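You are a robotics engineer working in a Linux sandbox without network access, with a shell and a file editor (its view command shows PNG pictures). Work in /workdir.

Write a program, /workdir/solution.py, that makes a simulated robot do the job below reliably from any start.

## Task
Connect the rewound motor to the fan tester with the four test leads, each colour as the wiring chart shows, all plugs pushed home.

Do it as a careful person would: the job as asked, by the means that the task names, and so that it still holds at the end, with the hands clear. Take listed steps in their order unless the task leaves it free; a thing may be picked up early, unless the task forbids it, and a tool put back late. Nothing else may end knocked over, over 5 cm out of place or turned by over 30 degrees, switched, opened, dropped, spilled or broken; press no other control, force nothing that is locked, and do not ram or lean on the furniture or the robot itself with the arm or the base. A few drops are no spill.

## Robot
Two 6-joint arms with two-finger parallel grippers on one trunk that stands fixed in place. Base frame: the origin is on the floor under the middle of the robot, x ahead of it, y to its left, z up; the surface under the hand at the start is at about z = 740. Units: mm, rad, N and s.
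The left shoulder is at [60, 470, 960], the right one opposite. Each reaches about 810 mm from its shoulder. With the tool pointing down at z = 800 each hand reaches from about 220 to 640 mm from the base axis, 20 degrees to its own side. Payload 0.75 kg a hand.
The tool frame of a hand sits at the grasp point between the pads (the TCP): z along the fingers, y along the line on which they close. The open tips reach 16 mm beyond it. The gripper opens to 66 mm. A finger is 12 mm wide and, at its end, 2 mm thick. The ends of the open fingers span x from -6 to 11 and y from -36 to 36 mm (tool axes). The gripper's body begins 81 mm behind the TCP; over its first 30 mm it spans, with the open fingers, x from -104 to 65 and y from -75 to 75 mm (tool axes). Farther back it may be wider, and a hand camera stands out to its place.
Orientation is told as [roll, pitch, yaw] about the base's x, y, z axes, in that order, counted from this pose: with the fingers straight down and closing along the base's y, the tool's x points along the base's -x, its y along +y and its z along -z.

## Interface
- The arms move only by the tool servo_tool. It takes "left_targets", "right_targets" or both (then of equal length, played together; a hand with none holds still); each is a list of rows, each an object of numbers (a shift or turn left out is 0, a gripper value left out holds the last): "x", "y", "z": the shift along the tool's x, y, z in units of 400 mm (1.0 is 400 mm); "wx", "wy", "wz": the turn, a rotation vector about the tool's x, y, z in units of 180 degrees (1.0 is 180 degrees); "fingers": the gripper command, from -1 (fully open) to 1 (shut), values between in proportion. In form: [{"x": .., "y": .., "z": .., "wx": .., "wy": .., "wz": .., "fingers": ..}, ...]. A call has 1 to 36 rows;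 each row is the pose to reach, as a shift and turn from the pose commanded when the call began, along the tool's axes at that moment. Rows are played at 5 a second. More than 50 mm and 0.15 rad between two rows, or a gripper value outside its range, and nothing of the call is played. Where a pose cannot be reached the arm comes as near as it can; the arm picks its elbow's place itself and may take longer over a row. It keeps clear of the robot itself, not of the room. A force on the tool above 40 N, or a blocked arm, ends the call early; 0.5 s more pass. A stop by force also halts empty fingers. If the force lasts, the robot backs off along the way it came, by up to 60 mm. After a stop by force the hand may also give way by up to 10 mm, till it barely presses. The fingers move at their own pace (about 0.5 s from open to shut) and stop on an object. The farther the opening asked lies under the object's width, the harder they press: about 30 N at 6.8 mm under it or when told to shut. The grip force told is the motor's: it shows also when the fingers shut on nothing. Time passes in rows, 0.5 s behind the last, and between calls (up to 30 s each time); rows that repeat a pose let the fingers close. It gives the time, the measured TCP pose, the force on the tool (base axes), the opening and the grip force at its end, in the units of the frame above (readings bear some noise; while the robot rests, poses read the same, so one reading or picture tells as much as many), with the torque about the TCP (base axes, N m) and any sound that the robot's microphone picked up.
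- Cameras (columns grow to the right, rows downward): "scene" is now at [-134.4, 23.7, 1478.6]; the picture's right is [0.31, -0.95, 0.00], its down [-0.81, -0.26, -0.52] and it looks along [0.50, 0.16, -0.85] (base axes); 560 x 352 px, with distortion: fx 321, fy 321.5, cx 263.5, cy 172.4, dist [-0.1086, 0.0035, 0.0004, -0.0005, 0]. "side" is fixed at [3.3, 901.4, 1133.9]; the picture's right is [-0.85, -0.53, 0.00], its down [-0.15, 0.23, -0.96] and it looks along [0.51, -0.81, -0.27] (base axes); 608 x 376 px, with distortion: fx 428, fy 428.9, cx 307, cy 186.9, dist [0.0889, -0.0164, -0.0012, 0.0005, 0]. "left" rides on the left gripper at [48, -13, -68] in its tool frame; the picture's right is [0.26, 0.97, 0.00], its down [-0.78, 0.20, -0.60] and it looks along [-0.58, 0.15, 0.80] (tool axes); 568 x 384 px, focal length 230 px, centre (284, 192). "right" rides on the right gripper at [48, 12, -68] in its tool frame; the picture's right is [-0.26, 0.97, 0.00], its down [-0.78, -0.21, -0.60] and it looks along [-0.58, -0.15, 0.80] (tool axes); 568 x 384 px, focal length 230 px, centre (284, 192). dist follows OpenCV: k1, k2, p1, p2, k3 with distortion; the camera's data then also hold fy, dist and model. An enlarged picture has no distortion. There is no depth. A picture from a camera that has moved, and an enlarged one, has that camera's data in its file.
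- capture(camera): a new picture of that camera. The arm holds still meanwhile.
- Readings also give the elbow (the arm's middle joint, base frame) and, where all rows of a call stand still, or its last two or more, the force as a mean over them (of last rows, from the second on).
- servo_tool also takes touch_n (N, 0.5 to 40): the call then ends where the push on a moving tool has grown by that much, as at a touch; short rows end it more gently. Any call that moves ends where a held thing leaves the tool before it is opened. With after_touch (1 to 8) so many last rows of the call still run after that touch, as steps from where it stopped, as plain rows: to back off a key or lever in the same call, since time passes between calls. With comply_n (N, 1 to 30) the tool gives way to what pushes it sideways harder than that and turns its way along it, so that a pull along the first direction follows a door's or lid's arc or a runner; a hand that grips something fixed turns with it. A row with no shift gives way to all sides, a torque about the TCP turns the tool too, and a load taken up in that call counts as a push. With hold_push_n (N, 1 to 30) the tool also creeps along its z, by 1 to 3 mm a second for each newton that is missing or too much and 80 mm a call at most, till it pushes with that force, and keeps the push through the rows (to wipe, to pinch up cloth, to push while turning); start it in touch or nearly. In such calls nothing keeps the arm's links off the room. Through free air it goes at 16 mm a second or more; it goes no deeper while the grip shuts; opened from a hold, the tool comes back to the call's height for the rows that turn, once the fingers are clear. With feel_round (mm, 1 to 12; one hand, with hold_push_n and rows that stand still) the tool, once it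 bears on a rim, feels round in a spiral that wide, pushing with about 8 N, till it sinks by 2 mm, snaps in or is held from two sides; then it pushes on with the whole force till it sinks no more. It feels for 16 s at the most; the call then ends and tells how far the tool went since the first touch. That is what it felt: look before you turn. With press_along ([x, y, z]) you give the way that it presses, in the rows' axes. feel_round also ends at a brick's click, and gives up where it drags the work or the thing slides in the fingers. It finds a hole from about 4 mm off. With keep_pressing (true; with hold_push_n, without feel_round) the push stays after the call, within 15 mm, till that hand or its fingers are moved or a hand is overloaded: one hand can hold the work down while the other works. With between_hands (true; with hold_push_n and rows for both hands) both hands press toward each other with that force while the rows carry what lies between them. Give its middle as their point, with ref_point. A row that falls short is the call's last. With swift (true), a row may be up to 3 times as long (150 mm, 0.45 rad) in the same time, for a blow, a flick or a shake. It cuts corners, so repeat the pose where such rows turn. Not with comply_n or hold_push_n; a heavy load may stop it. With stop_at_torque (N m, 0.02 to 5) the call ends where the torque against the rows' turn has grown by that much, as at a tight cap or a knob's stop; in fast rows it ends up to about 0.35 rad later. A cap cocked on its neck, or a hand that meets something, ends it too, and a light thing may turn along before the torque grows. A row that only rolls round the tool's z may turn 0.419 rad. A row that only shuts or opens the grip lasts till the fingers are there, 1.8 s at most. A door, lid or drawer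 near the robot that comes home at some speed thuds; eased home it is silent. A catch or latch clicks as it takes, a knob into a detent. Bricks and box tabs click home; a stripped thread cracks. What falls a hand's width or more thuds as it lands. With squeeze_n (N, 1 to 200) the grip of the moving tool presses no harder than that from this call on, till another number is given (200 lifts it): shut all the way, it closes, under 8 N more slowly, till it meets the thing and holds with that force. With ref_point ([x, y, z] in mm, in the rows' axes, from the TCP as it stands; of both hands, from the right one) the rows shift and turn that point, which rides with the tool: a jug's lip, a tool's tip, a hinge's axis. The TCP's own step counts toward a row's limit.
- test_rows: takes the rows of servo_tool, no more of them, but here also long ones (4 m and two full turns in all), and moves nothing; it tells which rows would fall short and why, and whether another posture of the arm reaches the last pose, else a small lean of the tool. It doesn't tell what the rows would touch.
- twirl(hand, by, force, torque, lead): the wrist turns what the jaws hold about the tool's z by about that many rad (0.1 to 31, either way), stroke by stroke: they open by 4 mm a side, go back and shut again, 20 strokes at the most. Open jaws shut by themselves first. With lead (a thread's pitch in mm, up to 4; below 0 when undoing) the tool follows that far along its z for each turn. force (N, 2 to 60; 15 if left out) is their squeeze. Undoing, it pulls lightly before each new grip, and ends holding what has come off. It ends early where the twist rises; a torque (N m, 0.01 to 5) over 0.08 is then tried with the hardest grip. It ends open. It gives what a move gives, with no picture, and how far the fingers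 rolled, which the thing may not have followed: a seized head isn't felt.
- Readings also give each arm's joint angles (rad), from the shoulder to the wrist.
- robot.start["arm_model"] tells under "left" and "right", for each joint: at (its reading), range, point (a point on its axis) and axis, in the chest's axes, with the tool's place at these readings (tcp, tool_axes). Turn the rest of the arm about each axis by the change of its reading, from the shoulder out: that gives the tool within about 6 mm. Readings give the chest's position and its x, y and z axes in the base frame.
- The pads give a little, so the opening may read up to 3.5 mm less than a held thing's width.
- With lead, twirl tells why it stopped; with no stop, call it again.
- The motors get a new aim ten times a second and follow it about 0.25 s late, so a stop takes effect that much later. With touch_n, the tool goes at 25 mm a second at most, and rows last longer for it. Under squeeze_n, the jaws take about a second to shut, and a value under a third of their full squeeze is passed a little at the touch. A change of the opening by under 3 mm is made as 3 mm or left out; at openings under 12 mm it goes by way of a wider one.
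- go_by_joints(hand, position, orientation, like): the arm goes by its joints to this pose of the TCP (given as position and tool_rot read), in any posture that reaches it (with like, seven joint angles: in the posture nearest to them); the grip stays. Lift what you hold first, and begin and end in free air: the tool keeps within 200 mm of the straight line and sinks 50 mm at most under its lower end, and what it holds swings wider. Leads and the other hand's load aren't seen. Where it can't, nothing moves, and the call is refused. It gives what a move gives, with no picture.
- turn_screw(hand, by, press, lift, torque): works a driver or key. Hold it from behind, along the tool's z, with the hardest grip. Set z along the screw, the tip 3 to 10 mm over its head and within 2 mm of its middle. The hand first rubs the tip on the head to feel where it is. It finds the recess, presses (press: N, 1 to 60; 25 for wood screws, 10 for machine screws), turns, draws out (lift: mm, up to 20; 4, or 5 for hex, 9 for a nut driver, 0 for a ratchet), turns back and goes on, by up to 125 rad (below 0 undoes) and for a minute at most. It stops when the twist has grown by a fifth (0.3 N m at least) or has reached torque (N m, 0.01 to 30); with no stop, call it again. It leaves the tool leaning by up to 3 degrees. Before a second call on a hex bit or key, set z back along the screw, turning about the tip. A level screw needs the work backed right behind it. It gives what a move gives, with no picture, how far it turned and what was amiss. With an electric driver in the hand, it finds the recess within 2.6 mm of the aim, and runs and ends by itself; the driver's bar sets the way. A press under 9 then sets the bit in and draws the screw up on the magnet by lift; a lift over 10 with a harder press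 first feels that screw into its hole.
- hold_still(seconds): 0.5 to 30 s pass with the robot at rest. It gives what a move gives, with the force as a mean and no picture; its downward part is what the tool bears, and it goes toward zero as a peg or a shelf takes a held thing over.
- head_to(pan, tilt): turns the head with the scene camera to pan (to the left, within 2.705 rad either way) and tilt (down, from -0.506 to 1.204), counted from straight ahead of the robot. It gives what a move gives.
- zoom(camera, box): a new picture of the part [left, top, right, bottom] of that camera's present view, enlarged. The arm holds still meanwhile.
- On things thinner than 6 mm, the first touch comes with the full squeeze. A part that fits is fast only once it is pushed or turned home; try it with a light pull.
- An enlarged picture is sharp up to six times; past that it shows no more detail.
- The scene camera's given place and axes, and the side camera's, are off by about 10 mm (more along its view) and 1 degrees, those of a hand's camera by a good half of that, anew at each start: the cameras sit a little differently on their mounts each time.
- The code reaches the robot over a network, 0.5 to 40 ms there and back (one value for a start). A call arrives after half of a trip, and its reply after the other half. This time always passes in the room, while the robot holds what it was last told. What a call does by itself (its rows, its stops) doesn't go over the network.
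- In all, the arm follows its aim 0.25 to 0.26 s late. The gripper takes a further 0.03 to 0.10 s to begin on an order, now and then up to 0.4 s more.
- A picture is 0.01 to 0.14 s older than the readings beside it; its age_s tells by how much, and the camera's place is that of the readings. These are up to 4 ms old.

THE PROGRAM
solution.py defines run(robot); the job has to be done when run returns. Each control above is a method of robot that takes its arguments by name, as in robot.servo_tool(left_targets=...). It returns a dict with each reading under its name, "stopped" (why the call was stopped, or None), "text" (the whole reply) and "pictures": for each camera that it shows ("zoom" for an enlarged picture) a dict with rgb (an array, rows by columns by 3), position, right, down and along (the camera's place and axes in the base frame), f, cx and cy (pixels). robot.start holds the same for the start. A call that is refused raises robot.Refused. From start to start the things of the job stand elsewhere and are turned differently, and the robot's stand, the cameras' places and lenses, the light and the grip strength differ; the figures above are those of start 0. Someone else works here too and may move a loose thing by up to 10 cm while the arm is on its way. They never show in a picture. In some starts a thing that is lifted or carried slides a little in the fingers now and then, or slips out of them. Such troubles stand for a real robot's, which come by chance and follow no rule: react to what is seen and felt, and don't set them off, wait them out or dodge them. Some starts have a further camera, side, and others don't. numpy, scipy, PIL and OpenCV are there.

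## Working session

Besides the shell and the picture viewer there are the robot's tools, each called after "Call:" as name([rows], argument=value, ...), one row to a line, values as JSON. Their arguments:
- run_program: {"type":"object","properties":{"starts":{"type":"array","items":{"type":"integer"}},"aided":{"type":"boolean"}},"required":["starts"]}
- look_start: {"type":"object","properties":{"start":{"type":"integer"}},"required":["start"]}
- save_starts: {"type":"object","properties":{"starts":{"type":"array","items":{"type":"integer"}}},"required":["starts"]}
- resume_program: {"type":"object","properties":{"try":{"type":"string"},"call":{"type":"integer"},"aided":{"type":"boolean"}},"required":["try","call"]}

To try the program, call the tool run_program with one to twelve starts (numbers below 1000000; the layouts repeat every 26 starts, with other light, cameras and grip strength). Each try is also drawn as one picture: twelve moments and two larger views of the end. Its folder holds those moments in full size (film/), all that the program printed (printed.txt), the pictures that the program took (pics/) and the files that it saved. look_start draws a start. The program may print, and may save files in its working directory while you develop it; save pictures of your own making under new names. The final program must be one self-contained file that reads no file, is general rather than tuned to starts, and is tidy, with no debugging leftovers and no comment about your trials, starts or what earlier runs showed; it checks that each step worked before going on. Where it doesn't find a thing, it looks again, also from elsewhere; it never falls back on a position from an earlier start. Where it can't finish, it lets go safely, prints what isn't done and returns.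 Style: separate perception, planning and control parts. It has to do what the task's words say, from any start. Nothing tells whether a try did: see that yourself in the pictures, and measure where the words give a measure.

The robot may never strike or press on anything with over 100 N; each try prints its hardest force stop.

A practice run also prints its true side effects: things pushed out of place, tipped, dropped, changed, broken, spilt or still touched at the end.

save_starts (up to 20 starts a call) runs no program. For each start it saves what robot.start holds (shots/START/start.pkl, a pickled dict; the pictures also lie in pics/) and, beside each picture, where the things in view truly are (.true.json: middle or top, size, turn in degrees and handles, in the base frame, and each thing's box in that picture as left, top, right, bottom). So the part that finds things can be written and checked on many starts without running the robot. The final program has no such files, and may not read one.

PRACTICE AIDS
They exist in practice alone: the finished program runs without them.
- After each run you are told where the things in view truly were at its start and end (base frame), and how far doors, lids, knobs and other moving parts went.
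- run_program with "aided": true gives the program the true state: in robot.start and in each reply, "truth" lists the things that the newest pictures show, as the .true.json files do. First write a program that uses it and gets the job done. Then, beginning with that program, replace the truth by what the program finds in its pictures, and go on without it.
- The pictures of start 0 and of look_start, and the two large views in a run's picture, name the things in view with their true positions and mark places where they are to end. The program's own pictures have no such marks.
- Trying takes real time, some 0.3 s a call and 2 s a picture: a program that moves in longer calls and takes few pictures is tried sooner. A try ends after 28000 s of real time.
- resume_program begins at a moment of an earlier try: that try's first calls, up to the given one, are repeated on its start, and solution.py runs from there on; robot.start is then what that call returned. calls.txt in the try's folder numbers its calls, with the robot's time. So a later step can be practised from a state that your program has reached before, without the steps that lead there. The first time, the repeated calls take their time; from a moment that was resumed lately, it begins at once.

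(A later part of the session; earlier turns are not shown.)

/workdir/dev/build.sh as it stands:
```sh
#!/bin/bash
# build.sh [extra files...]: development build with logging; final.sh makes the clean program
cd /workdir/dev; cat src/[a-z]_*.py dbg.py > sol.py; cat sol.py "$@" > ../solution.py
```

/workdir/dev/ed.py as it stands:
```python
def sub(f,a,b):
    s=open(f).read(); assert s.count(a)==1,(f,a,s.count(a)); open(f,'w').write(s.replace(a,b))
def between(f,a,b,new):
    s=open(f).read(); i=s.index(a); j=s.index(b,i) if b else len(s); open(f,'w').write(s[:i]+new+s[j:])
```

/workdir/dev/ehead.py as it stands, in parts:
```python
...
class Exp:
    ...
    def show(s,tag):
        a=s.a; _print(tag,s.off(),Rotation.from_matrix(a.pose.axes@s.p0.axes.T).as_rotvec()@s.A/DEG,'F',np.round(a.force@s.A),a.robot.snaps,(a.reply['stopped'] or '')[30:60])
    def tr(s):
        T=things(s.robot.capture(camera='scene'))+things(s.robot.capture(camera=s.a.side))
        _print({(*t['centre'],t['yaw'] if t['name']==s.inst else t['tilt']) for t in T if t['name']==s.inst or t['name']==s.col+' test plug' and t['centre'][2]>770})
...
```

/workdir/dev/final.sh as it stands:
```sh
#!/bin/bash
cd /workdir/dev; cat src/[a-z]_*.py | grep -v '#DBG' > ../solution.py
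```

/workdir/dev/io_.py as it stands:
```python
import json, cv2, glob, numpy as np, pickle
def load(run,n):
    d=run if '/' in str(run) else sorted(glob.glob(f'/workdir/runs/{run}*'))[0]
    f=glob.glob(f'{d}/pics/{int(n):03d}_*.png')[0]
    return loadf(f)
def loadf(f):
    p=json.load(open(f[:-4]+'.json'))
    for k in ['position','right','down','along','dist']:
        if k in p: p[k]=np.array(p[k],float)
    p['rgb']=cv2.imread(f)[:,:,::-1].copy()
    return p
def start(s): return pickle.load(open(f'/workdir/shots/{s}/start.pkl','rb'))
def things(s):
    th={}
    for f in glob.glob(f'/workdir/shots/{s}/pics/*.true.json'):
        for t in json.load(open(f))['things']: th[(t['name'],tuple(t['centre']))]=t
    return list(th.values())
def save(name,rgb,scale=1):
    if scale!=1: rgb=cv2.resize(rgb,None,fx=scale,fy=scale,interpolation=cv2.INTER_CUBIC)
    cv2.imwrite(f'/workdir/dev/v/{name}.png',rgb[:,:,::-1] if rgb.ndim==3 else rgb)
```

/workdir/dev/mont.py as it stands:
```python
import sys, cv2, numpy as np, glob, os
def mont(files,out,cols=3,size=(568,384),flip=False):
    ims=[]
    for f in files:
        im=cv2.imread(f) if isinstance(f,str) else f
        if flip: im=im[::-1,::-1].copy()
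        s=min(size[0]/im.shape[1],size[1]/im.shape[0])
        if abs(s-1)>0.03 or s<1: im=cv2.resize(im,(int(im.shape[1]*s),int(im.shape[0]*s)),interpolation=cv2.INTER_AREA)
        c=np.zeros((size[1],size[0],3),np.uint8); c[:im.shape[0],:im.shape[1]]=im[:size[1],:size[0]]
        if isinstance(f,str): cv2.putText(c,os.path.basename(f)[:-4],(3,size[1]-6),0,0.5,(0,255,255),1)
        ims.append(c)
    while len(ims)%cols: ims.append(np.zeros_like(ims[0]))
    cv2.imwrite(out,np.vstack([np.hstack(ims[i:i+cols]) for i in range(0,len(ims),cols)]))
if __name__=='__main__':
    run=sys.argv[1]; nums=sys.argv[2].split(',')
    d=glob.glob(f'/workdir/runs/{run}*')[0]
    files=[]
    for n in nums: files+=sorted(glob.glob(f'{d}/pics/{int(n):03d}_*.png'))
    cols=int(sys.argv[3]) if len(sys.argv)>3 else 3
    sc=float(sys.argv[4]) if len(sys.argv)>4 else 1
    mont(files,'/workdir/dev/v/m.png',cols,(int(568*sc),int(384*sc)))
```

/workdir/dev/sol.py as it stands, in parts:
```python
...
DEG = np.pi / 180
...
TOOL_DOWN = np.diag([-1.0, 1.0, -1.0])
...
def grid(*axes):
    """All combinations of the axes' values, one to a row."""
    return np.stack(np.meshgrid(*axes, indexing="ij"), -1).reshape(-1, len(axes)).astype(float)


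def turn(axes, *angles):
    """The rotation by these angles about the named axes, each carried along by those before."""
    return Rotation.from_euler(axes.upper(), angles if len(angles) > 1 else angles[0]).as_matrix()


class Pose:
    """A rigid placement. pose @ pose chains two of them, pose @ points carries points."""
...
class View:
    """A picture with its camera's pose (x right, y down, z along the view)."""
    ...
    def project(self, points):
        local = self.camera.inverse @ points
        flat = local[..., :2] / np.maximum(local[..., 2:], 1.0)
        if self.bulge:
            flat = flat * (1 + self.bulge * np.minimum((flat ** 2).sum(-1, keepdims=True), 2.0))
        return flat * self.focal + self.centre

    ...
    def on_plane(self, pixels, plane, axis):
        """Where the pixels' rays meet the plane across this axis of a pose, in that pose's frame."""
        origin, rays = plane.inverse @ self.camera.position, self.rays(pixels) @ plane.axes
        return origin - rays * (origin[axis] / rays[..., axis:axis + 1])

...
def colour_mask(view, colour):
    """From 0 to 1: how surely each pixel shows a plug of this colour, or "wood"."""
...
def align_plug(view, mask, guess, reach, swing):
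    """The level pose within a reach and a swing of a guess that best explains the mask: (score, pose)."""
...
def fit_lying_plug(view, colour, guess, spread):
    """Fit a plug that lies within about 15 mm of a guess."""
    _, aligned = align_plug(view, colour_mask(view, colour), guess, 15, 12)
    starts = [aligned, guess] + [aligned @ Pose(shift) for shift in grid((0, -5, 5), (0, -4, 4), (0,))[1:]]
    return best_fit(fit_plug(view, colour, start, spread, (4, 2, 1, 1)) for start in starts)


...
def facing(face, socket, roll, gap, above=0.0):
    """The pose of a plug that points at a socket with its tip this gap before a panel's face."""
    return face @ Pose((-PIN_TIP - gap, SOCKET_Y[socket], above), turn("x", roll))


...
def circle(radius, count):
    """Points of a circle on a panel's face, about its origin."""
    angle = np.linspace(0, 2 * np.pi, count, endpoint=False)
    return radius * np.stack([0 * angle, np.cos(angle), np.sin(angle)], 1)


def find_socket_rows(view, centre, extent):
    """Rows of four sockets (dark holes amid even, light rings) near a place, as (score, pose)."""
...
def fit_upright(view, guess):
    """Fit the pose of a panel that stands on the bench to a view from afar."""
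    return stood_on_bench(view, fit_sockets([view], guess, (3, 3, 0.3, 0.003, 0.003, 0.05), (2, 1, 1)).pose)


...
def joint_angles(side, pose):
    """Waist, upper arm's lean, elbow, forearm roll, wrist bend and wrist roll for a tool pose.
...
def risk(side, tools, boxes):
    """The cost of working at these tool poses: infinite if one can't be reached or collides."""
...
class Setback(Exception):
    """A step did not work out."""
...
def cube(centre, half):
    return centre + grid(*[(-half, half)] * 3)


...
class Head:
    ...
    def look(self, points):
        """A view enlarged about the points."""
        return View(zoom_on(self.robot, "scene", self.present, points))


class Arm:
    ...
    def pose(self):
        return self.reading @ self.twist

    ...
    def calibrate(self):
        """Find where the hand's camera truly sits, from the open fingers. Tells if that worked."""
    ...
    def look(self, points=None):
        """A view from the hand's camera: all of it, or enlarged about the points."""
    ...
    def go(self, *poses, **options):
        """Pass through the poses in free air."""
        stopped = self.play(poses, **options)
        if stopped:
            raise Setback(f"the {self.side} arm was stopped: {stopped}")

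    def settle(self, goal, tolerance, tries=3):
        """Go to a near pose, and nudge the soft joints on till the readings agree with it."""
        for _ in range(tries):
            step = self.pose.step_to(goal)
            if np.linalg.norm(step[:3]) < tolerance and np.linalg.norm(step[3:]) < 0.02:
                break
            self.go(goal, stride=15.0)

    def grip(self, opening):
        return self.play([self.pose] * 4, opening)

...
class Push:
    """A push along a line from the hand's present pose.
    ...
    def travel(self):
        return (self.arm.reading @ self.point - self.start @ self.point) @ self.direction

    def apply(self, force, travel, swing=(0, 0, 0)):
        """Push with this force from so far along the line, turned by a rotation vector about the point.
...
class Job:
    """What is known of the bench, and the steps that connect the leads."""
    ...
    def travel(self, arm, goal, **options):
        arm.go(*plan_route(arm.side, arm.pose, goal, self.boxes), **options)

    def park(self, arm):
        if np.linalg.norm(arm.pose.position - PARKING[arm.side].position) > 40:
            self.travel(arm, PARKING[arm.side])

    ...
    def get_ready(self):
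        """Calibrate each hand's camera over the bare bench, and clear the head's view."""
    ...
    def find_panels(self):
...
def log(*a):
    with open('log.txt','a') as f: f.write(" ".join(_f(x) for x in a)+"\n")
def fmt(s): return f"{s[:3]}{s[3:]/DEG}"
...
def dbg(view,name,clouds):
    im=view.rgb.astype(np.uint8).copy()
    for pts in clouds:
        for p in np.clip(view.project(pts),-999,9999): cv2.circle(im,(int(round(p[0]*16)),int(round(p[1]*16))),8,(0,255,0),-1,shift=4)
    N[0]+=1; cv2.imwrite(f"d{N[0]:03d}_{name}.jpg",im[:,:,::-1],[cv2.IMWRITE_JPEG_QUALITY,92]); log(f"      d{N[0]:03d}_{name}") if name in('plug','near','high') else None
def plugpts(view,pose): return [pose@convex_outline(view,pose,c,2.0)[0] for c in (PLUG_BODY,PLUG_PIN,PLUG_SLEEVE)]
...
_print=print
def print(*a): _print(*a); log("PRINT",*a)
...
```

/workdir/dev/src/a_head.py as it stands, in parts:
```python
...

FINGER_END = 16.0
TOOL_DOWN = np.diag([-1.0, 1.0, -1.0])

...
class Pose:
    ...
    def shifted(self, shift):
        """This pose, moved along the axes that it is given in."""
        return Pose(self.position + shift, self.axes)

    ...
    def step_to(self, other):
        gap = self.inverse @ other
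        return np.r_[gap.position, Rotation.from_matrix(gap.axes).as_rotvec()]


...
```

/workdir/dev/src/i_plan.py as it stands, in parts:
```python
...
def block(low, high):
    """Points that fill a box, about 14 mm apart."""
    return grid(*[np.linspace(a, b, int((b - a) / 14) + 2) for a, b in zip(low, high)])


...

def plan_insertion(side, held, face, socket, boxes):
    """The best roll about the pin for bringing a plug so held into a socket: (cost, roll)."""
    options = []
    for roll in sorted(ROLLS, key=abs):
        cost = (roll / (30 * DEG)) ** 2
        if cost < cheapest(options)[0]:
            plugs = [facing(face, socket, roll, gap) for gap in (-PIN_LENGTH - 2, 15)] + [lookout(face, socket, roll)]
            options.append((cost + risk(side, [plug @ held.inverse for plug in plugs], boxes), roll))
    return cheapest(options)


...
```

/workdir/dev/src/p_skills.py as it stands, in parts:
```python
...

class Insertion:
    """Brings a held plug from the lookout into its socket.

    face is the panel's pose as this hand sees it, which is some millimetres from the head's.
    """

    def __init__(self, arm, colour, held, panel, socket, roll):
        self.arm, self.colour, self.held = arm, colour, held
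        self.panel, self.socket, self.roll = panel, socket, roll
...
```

Call:
resume_program(try="024_start0", call=268, aided=true)

```text
start 0: the program ran to its end; ended at 325 s after 11 calls; force stops 0; side effects: tl red lead a is still touched; picture: runs/028_start0/film.png
truly, at the start (base frame, mm): yellow test lead middle [472.0, 235.0, 743.0]; yellow test plug middle [443.0, 498.0, 746.0], turned -48.0 degrees; yellow test plug middle [505.0, -28.0, 746.0], turned -42.0 degrees; black test lead middle [337.0, 149.0, 743.0]; black test plug middle [362.0, 409.0, 746.0], turned -102.0 degrees; black test plug middle [313.0, -109.0, 746.0], turned -33.0 degrees; red test lead middle [381.0, 112.0, 743.0]; red test plug middle [415.0, 383.0, 746.0], turned -129.0 degrees; red test plug middle [351.0, -158.0, 746.0], turned -26.0 degrees; blue test lead middle [478.0, 146.0, 743.0]; blue test plug middle [476.0, 406.0, 746.0], turned 172.0 degrees; blue test plug middle [471.0, -114.0, 746.0], turned 7.0 degrees; rewound motor middle [608.0, 296.0, 805.0], turned -82.0 degrees; cabin fan rotor middle [387.0, -324.0, 754.0], turned -50.0 degrees; fan tester middle [626.0, 34.0, 815.0], turned -104.0 degrees
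truly, at the end (base frame, mm): yellow test lead middle [455.0, 186.0, 764.0]; yellow test plug middle [534.0, 229.0, 788.0], turned 91.0 degrees; yellow test plug middle [548.0, 27.0, 788.0], turned -101.0 degrees; black test lead middle [337.0, 149.0, 743.0]; black test plug middle [362.0, 409.0, 746.0], turned -100.0 degrees; black test plug middle [313.0, -109.0, 746.0], turned -34.0 degrees; red test lead middle [428.0, 176.0, 758.0]; red test plug middle [523.0, 365.0, 788.0], turned 101.0 degrees; red test plug middle [538.0, -18.0, 788.0], turned -102.0 degrees; blue test lead middle [474.0, 146.0, 743.0]; blue test plug middle [475.0, 406.0, 746.0], turned -100.0 degrees; blue test plug middle [471.0, -114.0, 746.0], turned 12.0 degrees; rewound motor middle [616.0, 302.0, 805.0], turned -87.0 degrees; knurled thumb screw middle [342.0, -472.0, 757.0], turned -90.0 degrees; knurled thumb screw middle [388.0, -472.0, 757.0], turned -90.0 degrees; cabin fan rotor middle [387.0, -324.0, 754.0], turned -50.0 degrees
in [ 2.8  0.1 -0.8] [-0.   0.1  0. ] F [-7.  4.  2.] 0 
   row [-45.5  20.7   3.7] [-0.2 -4.  -0.6]
   row [-9.3 -0.5  4.1] [0. 0. 0.]
   row [-9.3 -0.5  4.1] [0. 0. 0.]
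20 [15.   3.2 -0.7] [ 0.7 -0.1 -0.2] F [-6.  4.  1.] 0 
{(513.0, 355.0, 788.0, 90), (610.0, 297.0, 805.0, -83.0), (538.0, -18.0, 788.0, 90)}
   row [-52.5  32.5  -1.4] [-0.4 -6.1 -0.8]
   row [-0. -0.  0.] [ 0. -0.  0.]
   row [-0. -0.  0.] [ 0. -0.  0.]
30 [26.3 11.4  0.1] [ 1.3 -1.  -1. ] F [ 6.  4. -4.] 0 
{(523.0, 365.0, 788.0, 90), (616.0, 302.0, 805.0, -87.0), (538.0, -18.0, 788.0, 90)}
```

```bash
cd /workdir/runs; python3 - <<'E'
import re,glob
for d in sorted(glob.glob('024*')):
    print('==',d); k=0
    for l in open(d+'/log.txt'):
        n=[float(x) for x in re.findall(r'-?\d+\.?\d*',l)]
        if l.startswith('CHOICE'): name=' '.join(l.split()[1:3]+[l.split()[4][1:]])
        if l.startswith('entered'): row=['%.0f,%.0f,%.0f'%tuple(n[3:6])]
        if l.startswith('  press'): row.append('%.0f,%.0f,%.0f'%tuple(n[4:7]))
        if l.startswith('PUSH') and ('snap 1' in l or name=='red motor left' and (k:=k+1)<3): print(name,*row,'SNAP' if 'snap 1' in l else 'no')
E
grep -h -i "snap\|heard" -r /workdir/runs/024_start1/calls.txt | head -3; cd ../dev; python3 -c "
from mont import mont
import glob
f=sorted(glob.glob('../runs/028_start0/pics/*'));print([x.split('/')[-1] for x in f if x.endswith('png')])"
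```

```text
== 024_start0
yellow motor left -10,8,2 -9,4,3 -10,4,2 -18,8,3 -16,6,2 SNAP
yellow tester left -14,10,2 -14,7,2 -5,-0,0 -17,6,1 -14,4,2 -23,8,2 -17,2,2 -24,7,0 SNAP
red tester right -12,-16,5 -12,-12,6 -16,-16,5 -20,-17,8 -14,-7,4 SNAP
red motor left -12,4,4 -10,3,5 -11,2,2 -14,4,3 -17,3,2 -21,5,2 -18,2,3 -24,5,3 -18,4,-1 -18,4,-1 no
red motor left -14,5,6 -12,4,3 -13,3,6 -19,4,8 -22,6,6 -25,6,7 -24,2,15 -31,8,9 -10,1,-4 no
== 024_start1
red tester right -13,-12,9 -9,-8,4 -14,-11,5 -18,-10,7 -16,-8,4 SNAP
red motor left -8,8,3 -7,4,1 -9,5,0 -12,6,-0 -14,6,2 -14,4,2 -18,7,-1 SNAP
blue motor left -9,11,3 -9,9,2 -12,7,3 -16,12,6 -15,9,5 -15,6,4 SNAP
blue tester right -10,-13,4 -12,-11,4 -12,-11,3 -16,-12,3 -20,-14,4 -18,-9,3 -22,-11,4 -27,-18,4 -26,-16,2 -29,-14,4 SNAP
yellow motor left -9,11,4 -9,8,4 -9,7,3 -12,8,4 -13,8,5 -13,7,2 SNAP
yellow tester left -10,21,6 -13,18,5 -8,7,3 -15,16,4 -15,15,3 -14,10,2 -14,6,1 SNAP
black motor left -9,9,1 -10,8,1 -10,6,1 -12,6,0 -14,8,1 -18,8,0 -22,10,2 -22,10,1 -23,8,-0 -23,8,-1 SNAP
== 024_start3
red tester right -12,-13,3 -11,-9,3 -14,-11,2 -16,-9,1 -20,-13,3 -22,-13,3 -24,-11,2 -17,-5,-0 SNAP
red motor left -10,8,4 -11,7,4 -11,6,2 -13,5,2 -16,5,2 -20,8,2 -19,5,3 -21,8,2 -17,4,-1 SNAP
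blue tester right -15,-18,5 -21,-22,7 -19,-15,7 -15,-7,7 -14,-9,1 -24,-19,4 SNAP
blue motor left -10,8,4 -13,10,4 -14,9,3 -16,10,6 -19,10,2 -19,8,3 SNAP
yellow motor left -14,14,4 -13,10,4 -18,13,5 -12,9,0 -20,13,1 -24,15,3 SNAP
yellow tester right -14,-17,5 -6,-4,1 -17,-15,3 -21,-18,5 -22,-17,4 -16,-6,2 SNAP
black motor left -11,8,4 -7,4,2 -15,7,4 -17,8,6 -19,7,5 -26,12,6 -27,12,6 -24,9,6 -27,9,4 SNAP
['301_zoom.png', '308_scene.png', '309_left.png', '311_scene.png', '312_left.png']
```

```bash
cd /workdir/dev; cat > e8.py <<'E'
def run(robot):
    job=Job(robot); job.get_ready(); job.find_panels()
    p=job.panels['motor'].pose; a=job.arms['left']
    job.head.look(p@grid((-20,150),(-120,120),(-50,90)))
    for pos,tilt,yaw in (((-30,0,190),0,0),((-20,70,170),20,0),((30,130,150),10,-70),((40,200,110),30,-90)):
        g=p@Pose(pos,turn('zy',yaw*DEG,-tilt*DEG)@TOOL_DOWN)
        _print(risk('left',[g],job.boxes))
        job.travel(a,g); a.look(); a.look(p@grid((-20,150),(-110,110),(-50,90)))
    job.park(a)
E
./build.sh e8.py
```

```text
(no output)
```

Call:
run_program(starts=[1], aided=true)

```text
start 1: the program ran to its end; ended at 59 s after 29 calls; force stops 0; side effects: none; picture: runs/029_start1/film.png
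truly, at the start (base frame, mm): yellow test lead middle [335.0, 129.0, 743.0]; yellow test plug middle [382.0, 397.0, 746.0], turned 25.0 degrees; yellow test plug middle [280.0, -137.0, 746.0], turned 39.0 degrees; black test lead middle [325.0, 114.0, 745.0]; black test plug middle [323.0, 373.0, 746.0], turned -144.0 degrees; black test plug middle [320.0, -143.0, 746.0], turned -46.0 degrees; red test lead middle [371.0, 0.0, 743.0]; red test plug middle [379.0, 272.0, 746.0], turned -163.0 degrees; red test plug middle [379.0, -270.0, 746.0], turned -1.0 degrees; blue test lead middle [433.0, -51.0, 743.0]; blue test plug middle [399.0, 207.0, 746.0], turned -144.0 degrees; blue test plug middle [469.0, -308.0, 746.0], turned -10.0 degrees; fan tester middle [533.0, -48.0, 815.0], turned -91.0 degrees; rewound motor middle [558.0, 204.0, 805.0], turned -75.0 degrees; cabin fan rotor middle [337.0, -424.0, 754.0], turned -50.0 degrees
truly, at the end (base frame, mm): yellow test lead middle [335.0, 129.0, 743.0]; yellow test plug middle [382.0, 397.0, 746.0], turned 25.0 degrees; yellow test plug middle [280.0, -137.0, 746.0], turned 39.0 degrees; black test lead middle [325.0, 114.0, 745.0]; black test plug middle [323.0, 373.0, 746.0], turned -144.0 degrees; black test plug middle [320.0, -143.0, 746.0], turned -46.0 degrees; red test lead middle [371.0, 0.0, 743.0]; red test plug middle [379.0, 272.0, 746.0], turned -163.0 degrees; red test plug middle [379.0, -270.0, 746.0], turned -1.0 degrees; blue test lead middle [433.0, -51.0, 743.0]; blue test plug middle [399.0, 207.0, 746.0], turned -144.0 degrees; blue test plug middle [469.0, -308.0, 746.0], turned -10.0 degrees; knurled thumb screw middle [338.0, -572.0, 757.0], turned -90.0 degrees; knurled thumb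 screw middle [292.0, -572.0, 757.0], turned -90.0 degrees; cabin fan rotor middle [337.0, -424.0, 754.0], turned -50.0 degrees; cabin fan rear guard middle [520.0, -510.0, 762.0], turned -78.0 degrees
0.0
0.0
0.0
0.0
```

```bash
cd /workdir/dev; python3 -c "
from mont import mont
import glob
f=sorted(glob.glob('../runs/029_start1/pics/*.png'))[-9:]
mont([f[0],f[2],f[4],f[5],f[6],f[8]],'v/m.png',3,(568,384))"
```

```text
(no output)
```

View /workdir/dev/v/m.png

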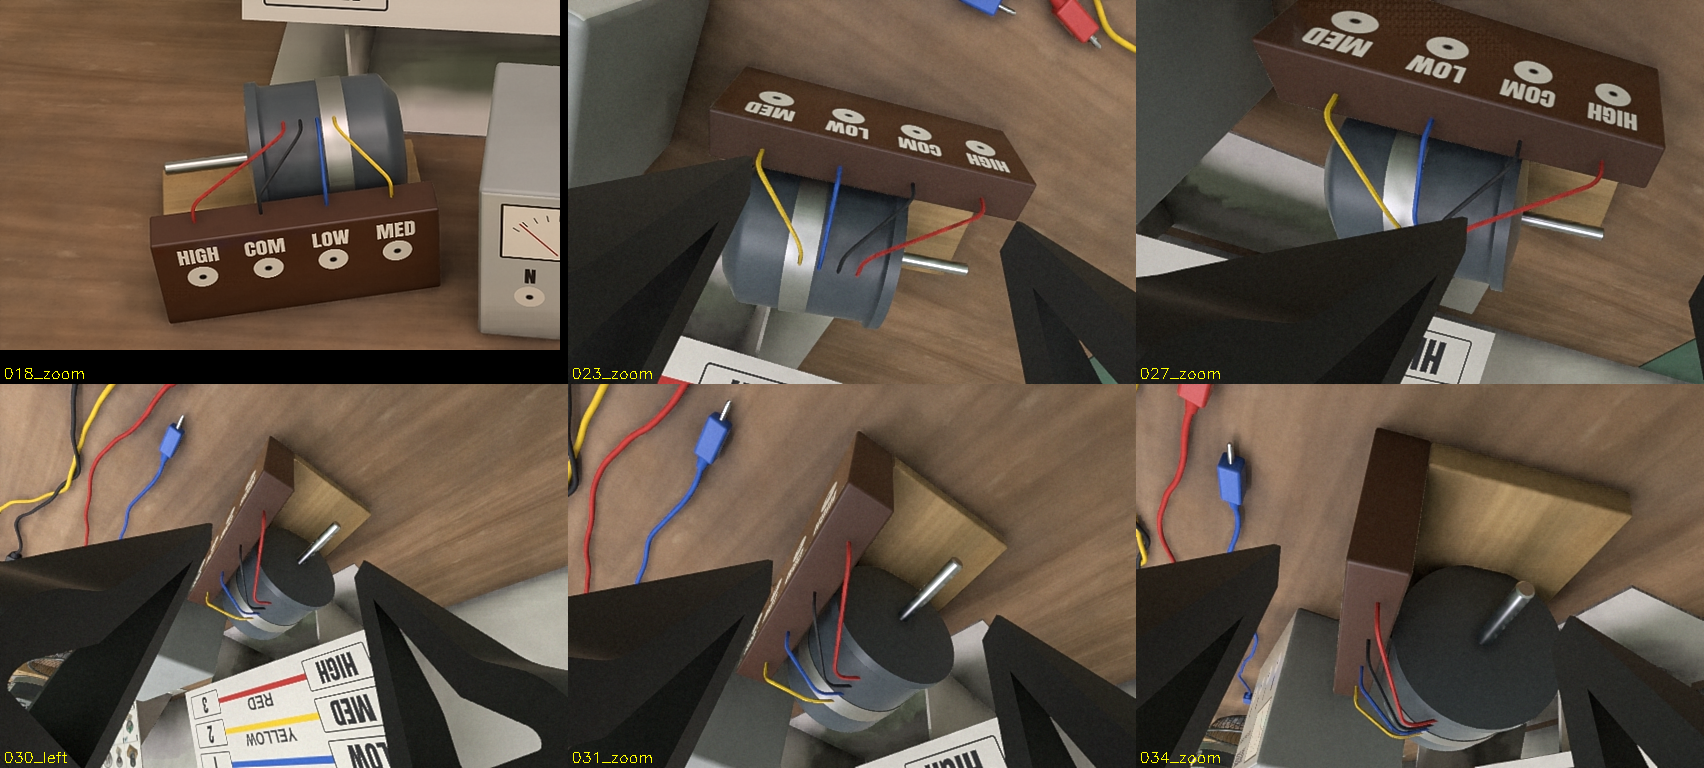

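```bash
cd /workdir/dev; ./build.sh; cat > t7.py <<'E'
from io_ import *; from sol import *
import glob
R='/workdir/runs/029_start1/pics/'
print(sorted(x.split('/')[-1] for x in glob.glob(R+'*.png'))[-12:])
v=View(loadf(R+'018_zoom.png'))
f=find_socket_rows(v,(480,170),(60,130))[0][1]; f=fit_upright(v,f); print(f.position,f.heading/DEG)
im=cv2.resize(v.rgb.astype(np.uint8),None,fx=3,fy=3,interpolation=cv2.INTER_CUBIC)
def line(a,b,c=(0,255,0)):
    for p in v.project(f@np.linspace(a,b,14)): cv2.circle(im,tuple(int(x) for x in (p+0.5)*3),1,c,-1)
for z in(37.5,):
  for x in (0,26): line((x,-100,z),(x,100,z))
line((0,100,-48.5),(0,-100,-48.5))
cv2.imwrite('v/m.png',im[150:1020,400:1400,::-1])
for px in [(151,218),(153,244),(434,182),(438,209),(166,321),(440,285)]: print(px,v.on_plane(np.array([px]),f,0), v.on_plane(np.array([px]),f@Pose((0,0,37.5)),2))
E
python3 t7.py
```

```text
['015_zoom.png', '016_zoom.png', '017_zoom.png', '018_zoom.png', '022_left.png', '023_zoom.png', '026_left.png', '027_zoom.png', '030_left.png', '031_zoom.png', '033_left.png', '034_zoom.png']
[476.4 167.8 788.5] 14.683009162678669
(151, 218) [[ 0.  91.4 64. ]] [[25.2 95.3  0. ]]
(153, 244) [[ 0.  94.2 39. ]] [[ 1.3 94.4  0. ]]
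(434, 182) [[  0.  -94.7  63.5]] [[ 24.7 -98.3   0. ]]
(438, 209) [[  0.  -97.   36.6]] [[ -0.9 -96.9   0. ]]
(166, 321) [[  0.   98.5 -42.5]] [[-65.3  87.4   0. ]]
(440, 285) [[  0.  -97.3 -44.6]] [[-66.9 -87.3   0. ]]
```

View /workdir/dev/v/m.png

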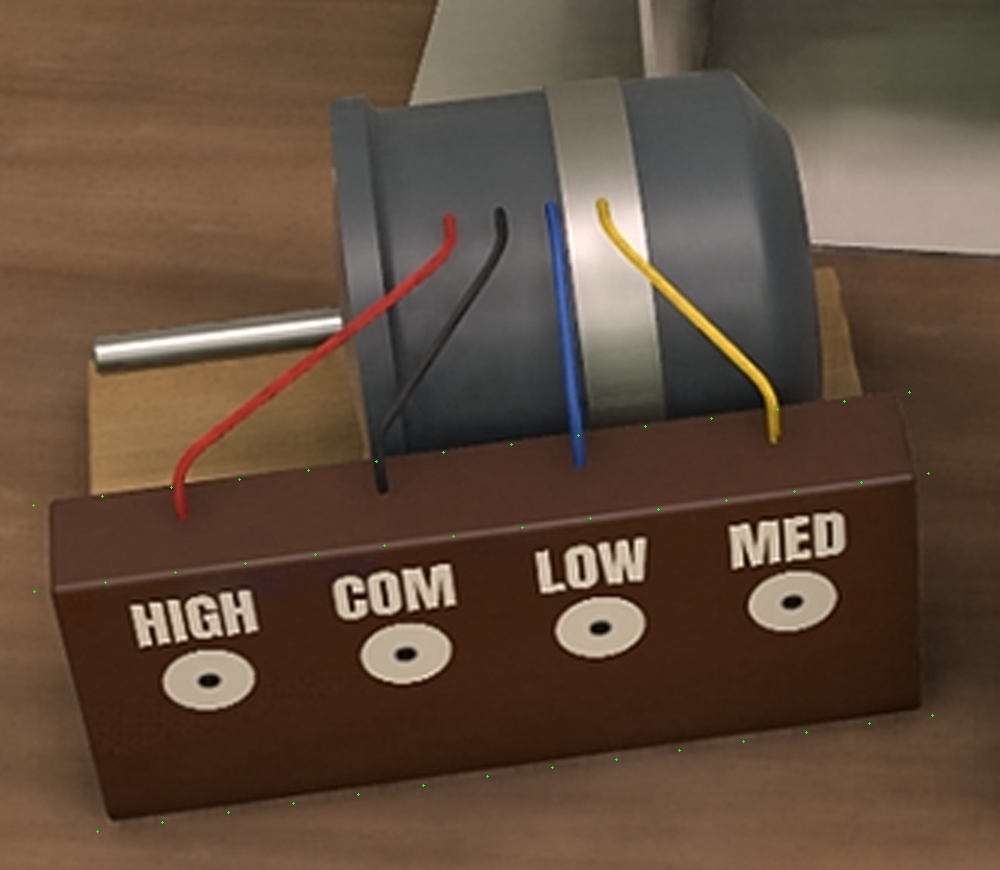

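```bash
cd /workdir/dev; cat >> ehead.py <<'E'
class Again:
    """A robot whose start holds fresh pictures, for resumed tries."""
    def __init__(s,robot):
        s.robot=robot; r=dict(robot.hold_still(seconds=0.5)); r['pictures']={c:robot.capture(camera=c)['pictures'][c] for c in ('left','right')}; s.start=r
    def __getattr__(s,n): return getattr(s.robot,n)
E
cat > e7.py <<'E'
def run(robot):
    e=Exp(robot,'left','red',9.87,'rewound motor',-6.2); a=e.a
    _print(robot.Refused)
    push=Push(a,e.n,a.pose@e.pt+6.2*e.n); push.start=push.start.shifted((0,0,-1.0))
    for t in (2,4,6,8,10,12): push.apply(0,t); e.show(t)
    for F in (2,4,6,8,10,12): push.apply(F,max(12,push.travel)); e.show(F)
    push.apply(0,push.travel); a.grip(24); a.go(a.pose@Pose((0,0,-70)),stride=15)
    a.go(a.pose.shifted((-60,0,70)))
    job=Job(Again(robot)); job.get_ready(); e.tr()
E
./build.sh ehead.py e7.py
python3 - <<'E'
from ed import *
sub('src/a_head.py','FINGER_END = 16.0\n','''# The motor's sockets sit in a thin block, which stands free behind the leftmost of them.
BLOCK_THICKNESS, FREE_SOCKET = 25.0, ("motor", 0)

FINGER_END, WIDE_OPEN = 16.0, 66.0
''')
sub('src/i_plan.py','def plan_insertion(','''def pinch_tool(plug, above):
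    """The tool's pose with one fingertip behind a standing plug and the other behind the socket's block.

    The hand comes from the upper left, where a corner of the plug's body stands out beside its sleeve.
    """
    return plug @ Pose(((BLOCK_THICKNESS + 4) / 2, 0, 0), turn("xz", -45 * DEG, -90 * DEG) @ TOOL_DOWN) @ Pose(
        (0, 0, -FINGER_END - 4.5 - above))


def plan_insertion(''')
sub('src/p_skills.py','class Insertion:','''def pinch_home(arm, colour, plug):
    """From above a plug that stands proud, pinch it and the socket's block together. Tells if it snapped."""
    snaps = arm.robot.snaps
    for above in (75, 52, 20, 0):
        view = arm.look(cube(plug.position, 45 if above == 75 else 24))
        if above == 75:
            _, plug = align_plug(view, colour_mask(view, colour), plug, 36, 0)
        fit = fit_lying_plug(view, colour, plug, (10, 10, 10, 0.2, 0.05, 0.05))
        log("pinch fit", fit.pose.position, Rotation.from_matrix(fit.pose.axes).as_euler("ZYX") / DEG, fit.share, fit.count)  #DBG
        dbg(view, "plug", plugpts(view, fit.pose))  #DBG
        if fit.share < 0.45:
            raise Setback(f"the {colour} plug is not seen in its socket")
        plug = Pose(fit.pose.position, plug.axes)
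        arm.settle(pinch_tool(plug, above), 1.0)
        log("  at", fmt(pinch_tool(plug, above).step_to(arm.pose)), arm.force)  #DBG
    arm.look(cube(plug.position, 40))  #DBG
    arm.grip(0.0)
    log("pinched", arm.opening, arm.robot.snaps - snaps, arm.force)  #DBG
    arm.look(cube(plug.position, 40))  #DBG
    arm.grip(WIDE_OPEN)
    arm.go(pinch_tool(plug, 75), stride=15.0)
    return arm.robot.snaps > snaps


class Insertion:''')
E
```

```text
(no output)
```

Call:
resume_program(try="024_start0", call=268, aided=true)

```text
start 0: the program ran to its end; ended at 350 s after 27 calls; force stops 0; side effects: none; picture: runs/030_start0/film.png
truly, at the start (base frame, mm): yellow test lead middle [472.0, 235.0, 743.0]; yellow test plug middle [443.0, 498.0, 746.0], turned -48.0 degrees; yellow test plug middle [505.0, -28.0, 746.0], turned -42.0 degrees; black test lead middle [337.0, 149.0, 743.0]; black test plug middle [362.0, 409.0, 746.0], turned -102.0 degrees; black test plug middle [313.0, -109.0, 746.0], turned -33.0 degrees; red test lead middle [381.0, 112.0, 743.0]; red test plug middle [415.0, 383.0, 746.0], turned -129.0 degrees; red test plug middle [351.0, -158.0, 746.0], turned -26.0 degrees; blue test lead middle [478.0, 146.0, 743.0]; blue test plug middle [476.0, 406.0, 746.0], turned 172.0 degrees; blue test plug middle [471.0, -114.0, 746.0], turned 7.0 degrees; rewound motor middle [608.0, 296.0, 805.0], turned -82.0 degrees; cabin fan rotor middle [387.0, -324.0, 754.0], turned -50.0 degrees; fan tester middle [626.0, 34.0, 815.0], turned -104.0 degrees
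truly, at the end (base frame, mm): yellow test lead middle [454.0, 180.0, 764.0]; yellow test plug middle [533.0, 215.0, 788.0], turned 97.0 degrees; yellow test plug middle [548.0, 27.0, 788.0], turned -101.0 degrees; black test lead middle [337.0, 149.0, 743.0]; black test plug middle [362.0, 409.0, 746.0], turned -100.0 degrees; black test plug middle [313.0, -109.0, 746.0], turned -34.0 degrees; red test lead middle [416.0, 164.0, 758.0]; red test plug middle [509.0, 350.0, 788.0], turned 101.0 degrees; red test plug middle [538.0, -18.0, 788.0], turned -103.0 degrees; blue test lead middle [474.0, 146.0, 743.0]; blue test plug middle [475.0, 406.0, 746.0], turned -100.0 degrees; blue test plug middle [471.0, -114.0, 746.0], turned 12.0 degrees; knurled thumb screw middle [342.0, -472.0, 757.0], turned -90.0 degrees; knurled thumb screw middle [388.0, -472.0, 757.0], turned -90.0 degrees; cabin fan rotor middle [387.0, -324.0, 754.0], turned -50.0 degrees; cabin fan rear guard middle [570.0, -410.0, 762.0], turned -78.0 degrees
<class '__main__.Refused'>
2 [-4.7  0.3 -1.7] [0.1 0.1 0.1] F [-5.  2.  2.] 0 
4 [-3.1  0.8 -1. ] [-0.   0.1  0.1] F [-6.  4.  2.] 0 
6 [-0.1  0.5 -1.4] [-0.   0.1  0. ] F [-6.  4.  2.] 0 
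8 [ 1.3  0.4 -0.6] [-0.   0.1  0. ] F [-5.  3.  2.] 0 
10 [ 2.8  0.1 -0.8] [-0.   0.1  0. ] F [-7.  4.  2.] 0 
12 [ 3.3  0.2 -0.9] [0.1 0.1 0. ] F [-8.  5.  3.] 0 
2 [ 4.5  0.3 -1.1] [0.3 0.1 0.2] F [-9.  4.  3.] 0 
4 [ 4.9  0.2 -1. ] [ 0.6  0.  -0.4] F [-10.   4.   2.] 0 
6 [ 5.4  0.1 -1. ] [ 0.8  0.  -0.5] F [-12.   3.   3.] 0 
8 [ 7.7 -0.  -0.9] [ 0.5 -0.3 -0.6] F [-8.  0. -1.] 0 
10 [ 8.5 -0.1 -1. ] [ 0.6 -0.3 -0.9] F [-15.   3.   1.] 0 
12 [10.1 -0.2 -1.2] [ 0.8 -0.1 -0.9] F [-19.   3.   3.] 0 
{(538.0, -18.0, 788.0, 90), (509.0, 350.0, 788.0, 90)}
```

```bash
cd /workdir/runs; tail -3 030_start0/calls.txt; cat 030_start0/log.txt
```

```text
293 349.9 s servo_tool
294 349.9 s capture
295 349.9 s capture
calibrate left 0.94
calibrate right 0.90
```

```bash
cd /workdir/dev; cat > e9.py <<'E'
def run(robot):
    job=Job(Again(robot)); a=job.arms['left']; a.calibrate(); job.find_panels()
    p=job.panels['motor']; plug=facing(p.pose,0,0,-10)
    _print(risk('left',[pinch_tool(plug,75)],job.boxes),joint_angles('left',pinch_tool(plug,0)))
    job.travel(a,pinch_tool(plug,95),opening=66)
    try: _print(pinch_home(a,'red',plug))
    except Setback as s: _print(s)
    job.park(a)
E
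./build.sh ehead.py e9.py
```

```text
(no output)
```

Call:
resume_program(try="030_start0", call=295, aided=true)

```text
start 0: the program crashed; ended at 419 s after 46 calls; force stops 0; side effects: none; picture: runs/031_start0/film.png
truly, at the start (base frame, mm): yellow test lead middle [472.0, 235.0, 743.0]; yellow test plug middle [443.0, 498.0, 746.0], turned -48.0 degrees; yellow test plug middle [505.0, -28.0, 746.0], turned -42.0 degrees; black test lead middle [337.0, 149.0, 743.0]; black test plug middle [362.0, 409.0, 746.0], turned -102.0 degrees; black test plug middle [313.0, -109.0, 746.0], turned -33.0 degrees; red test lead middle [381.0, 112.0, 743.0]; red test plug middle [415.0, 383.0, 746.0], turned -129.0 degrees; red test plug middle [351.0, -158.0, 746.0], turned -26.0 degrees; blue test lead middle [478.0, 146.0, 743.0]; blue test plug middle [476.0, 406.0, 746.0], turned 172.0 degrees; blue test plug middle [471.0, -114.0, 746.0], turned 7.0 degrees; rewound motor middle [608.0, 296.0, 805.0], turned -82.0 degrees; cabin fan rotor middle [387.0, -324.0, 754.0], turned -50.0 degrees; fan tester middle [626.0, 34.0, 815.0], turned -104.0 degrees
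truly, at the end (base frame, mm): yellow test lead middle [454.0, 180.0, 764.0]; yellow test plug middle [533.0, 215.0, 788.0], turned 97.0 degrees; yellow test plug middle [548.0, 27.0, 788.0], turned -101.0 degrees; black test lead middle [337.0, 149.0, 743.0]; black test plug middle [362.0, 409.0, 746.0], turned -100.0 degrees; black test plug middle [313.0, -109.0, 746.0], turned -34.0 degrees; red test lead middle [416.0, 164.0, 758.0]; red test plug middle [509.0, 350.0, 788.0], turned 101.0 degrees; red test plug middle [538.0, -18.0, 788.0], turned -103.0 degrees; blue test lead middle [474.0, 146.0, 743.0]; blue test plug middle [475.0, 406.0, 746.0], turned -100.0 degrees; blue test plug middle [471.0, -114.0, 746.0], turned 12.0 degrees; knurled thumb screw middle [342.0, -472.0, 757.0], turned -90.0 degrees; knurled thumb screw middle [388.0, -472.0, 757.0], turned -90.0 degrees; cabin fan rotor middle [387.0, -324.0, 754.0], turned -50.0 degrees; cabin fan rear guard middle [570.0, -410.0, 762.0], turned -78.0 degrees
Traceback (most recent call last):
  File "solution.py", line 1664, in run
    job=Job(Again(robot)); a=job.arms['left']; a.calibrate(); job.find_panels()
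                                                              ~~~~~~~~~~~~~~~^^
  File "solution.py", line 1458, in find_panels
    raise Setback("the motor's and the tester's sockets were not both found")
<run_path>.Setback: the motor's and the tester's sockets were not both found
```

```bash
cd /workdir/dev; cat ../runs/031_start0/log.txt; python3 -c "
from mont import mont
import glob
f=sorted(glob.glob('../runs/031_start0/d0*.jpg'))+sorted(glob.glob('../runs/031_start0/pics/*.png'))[-2:]
mont(f,'v/m.png',3,(520,352))"
```

```text
calibrate left 0.93
```

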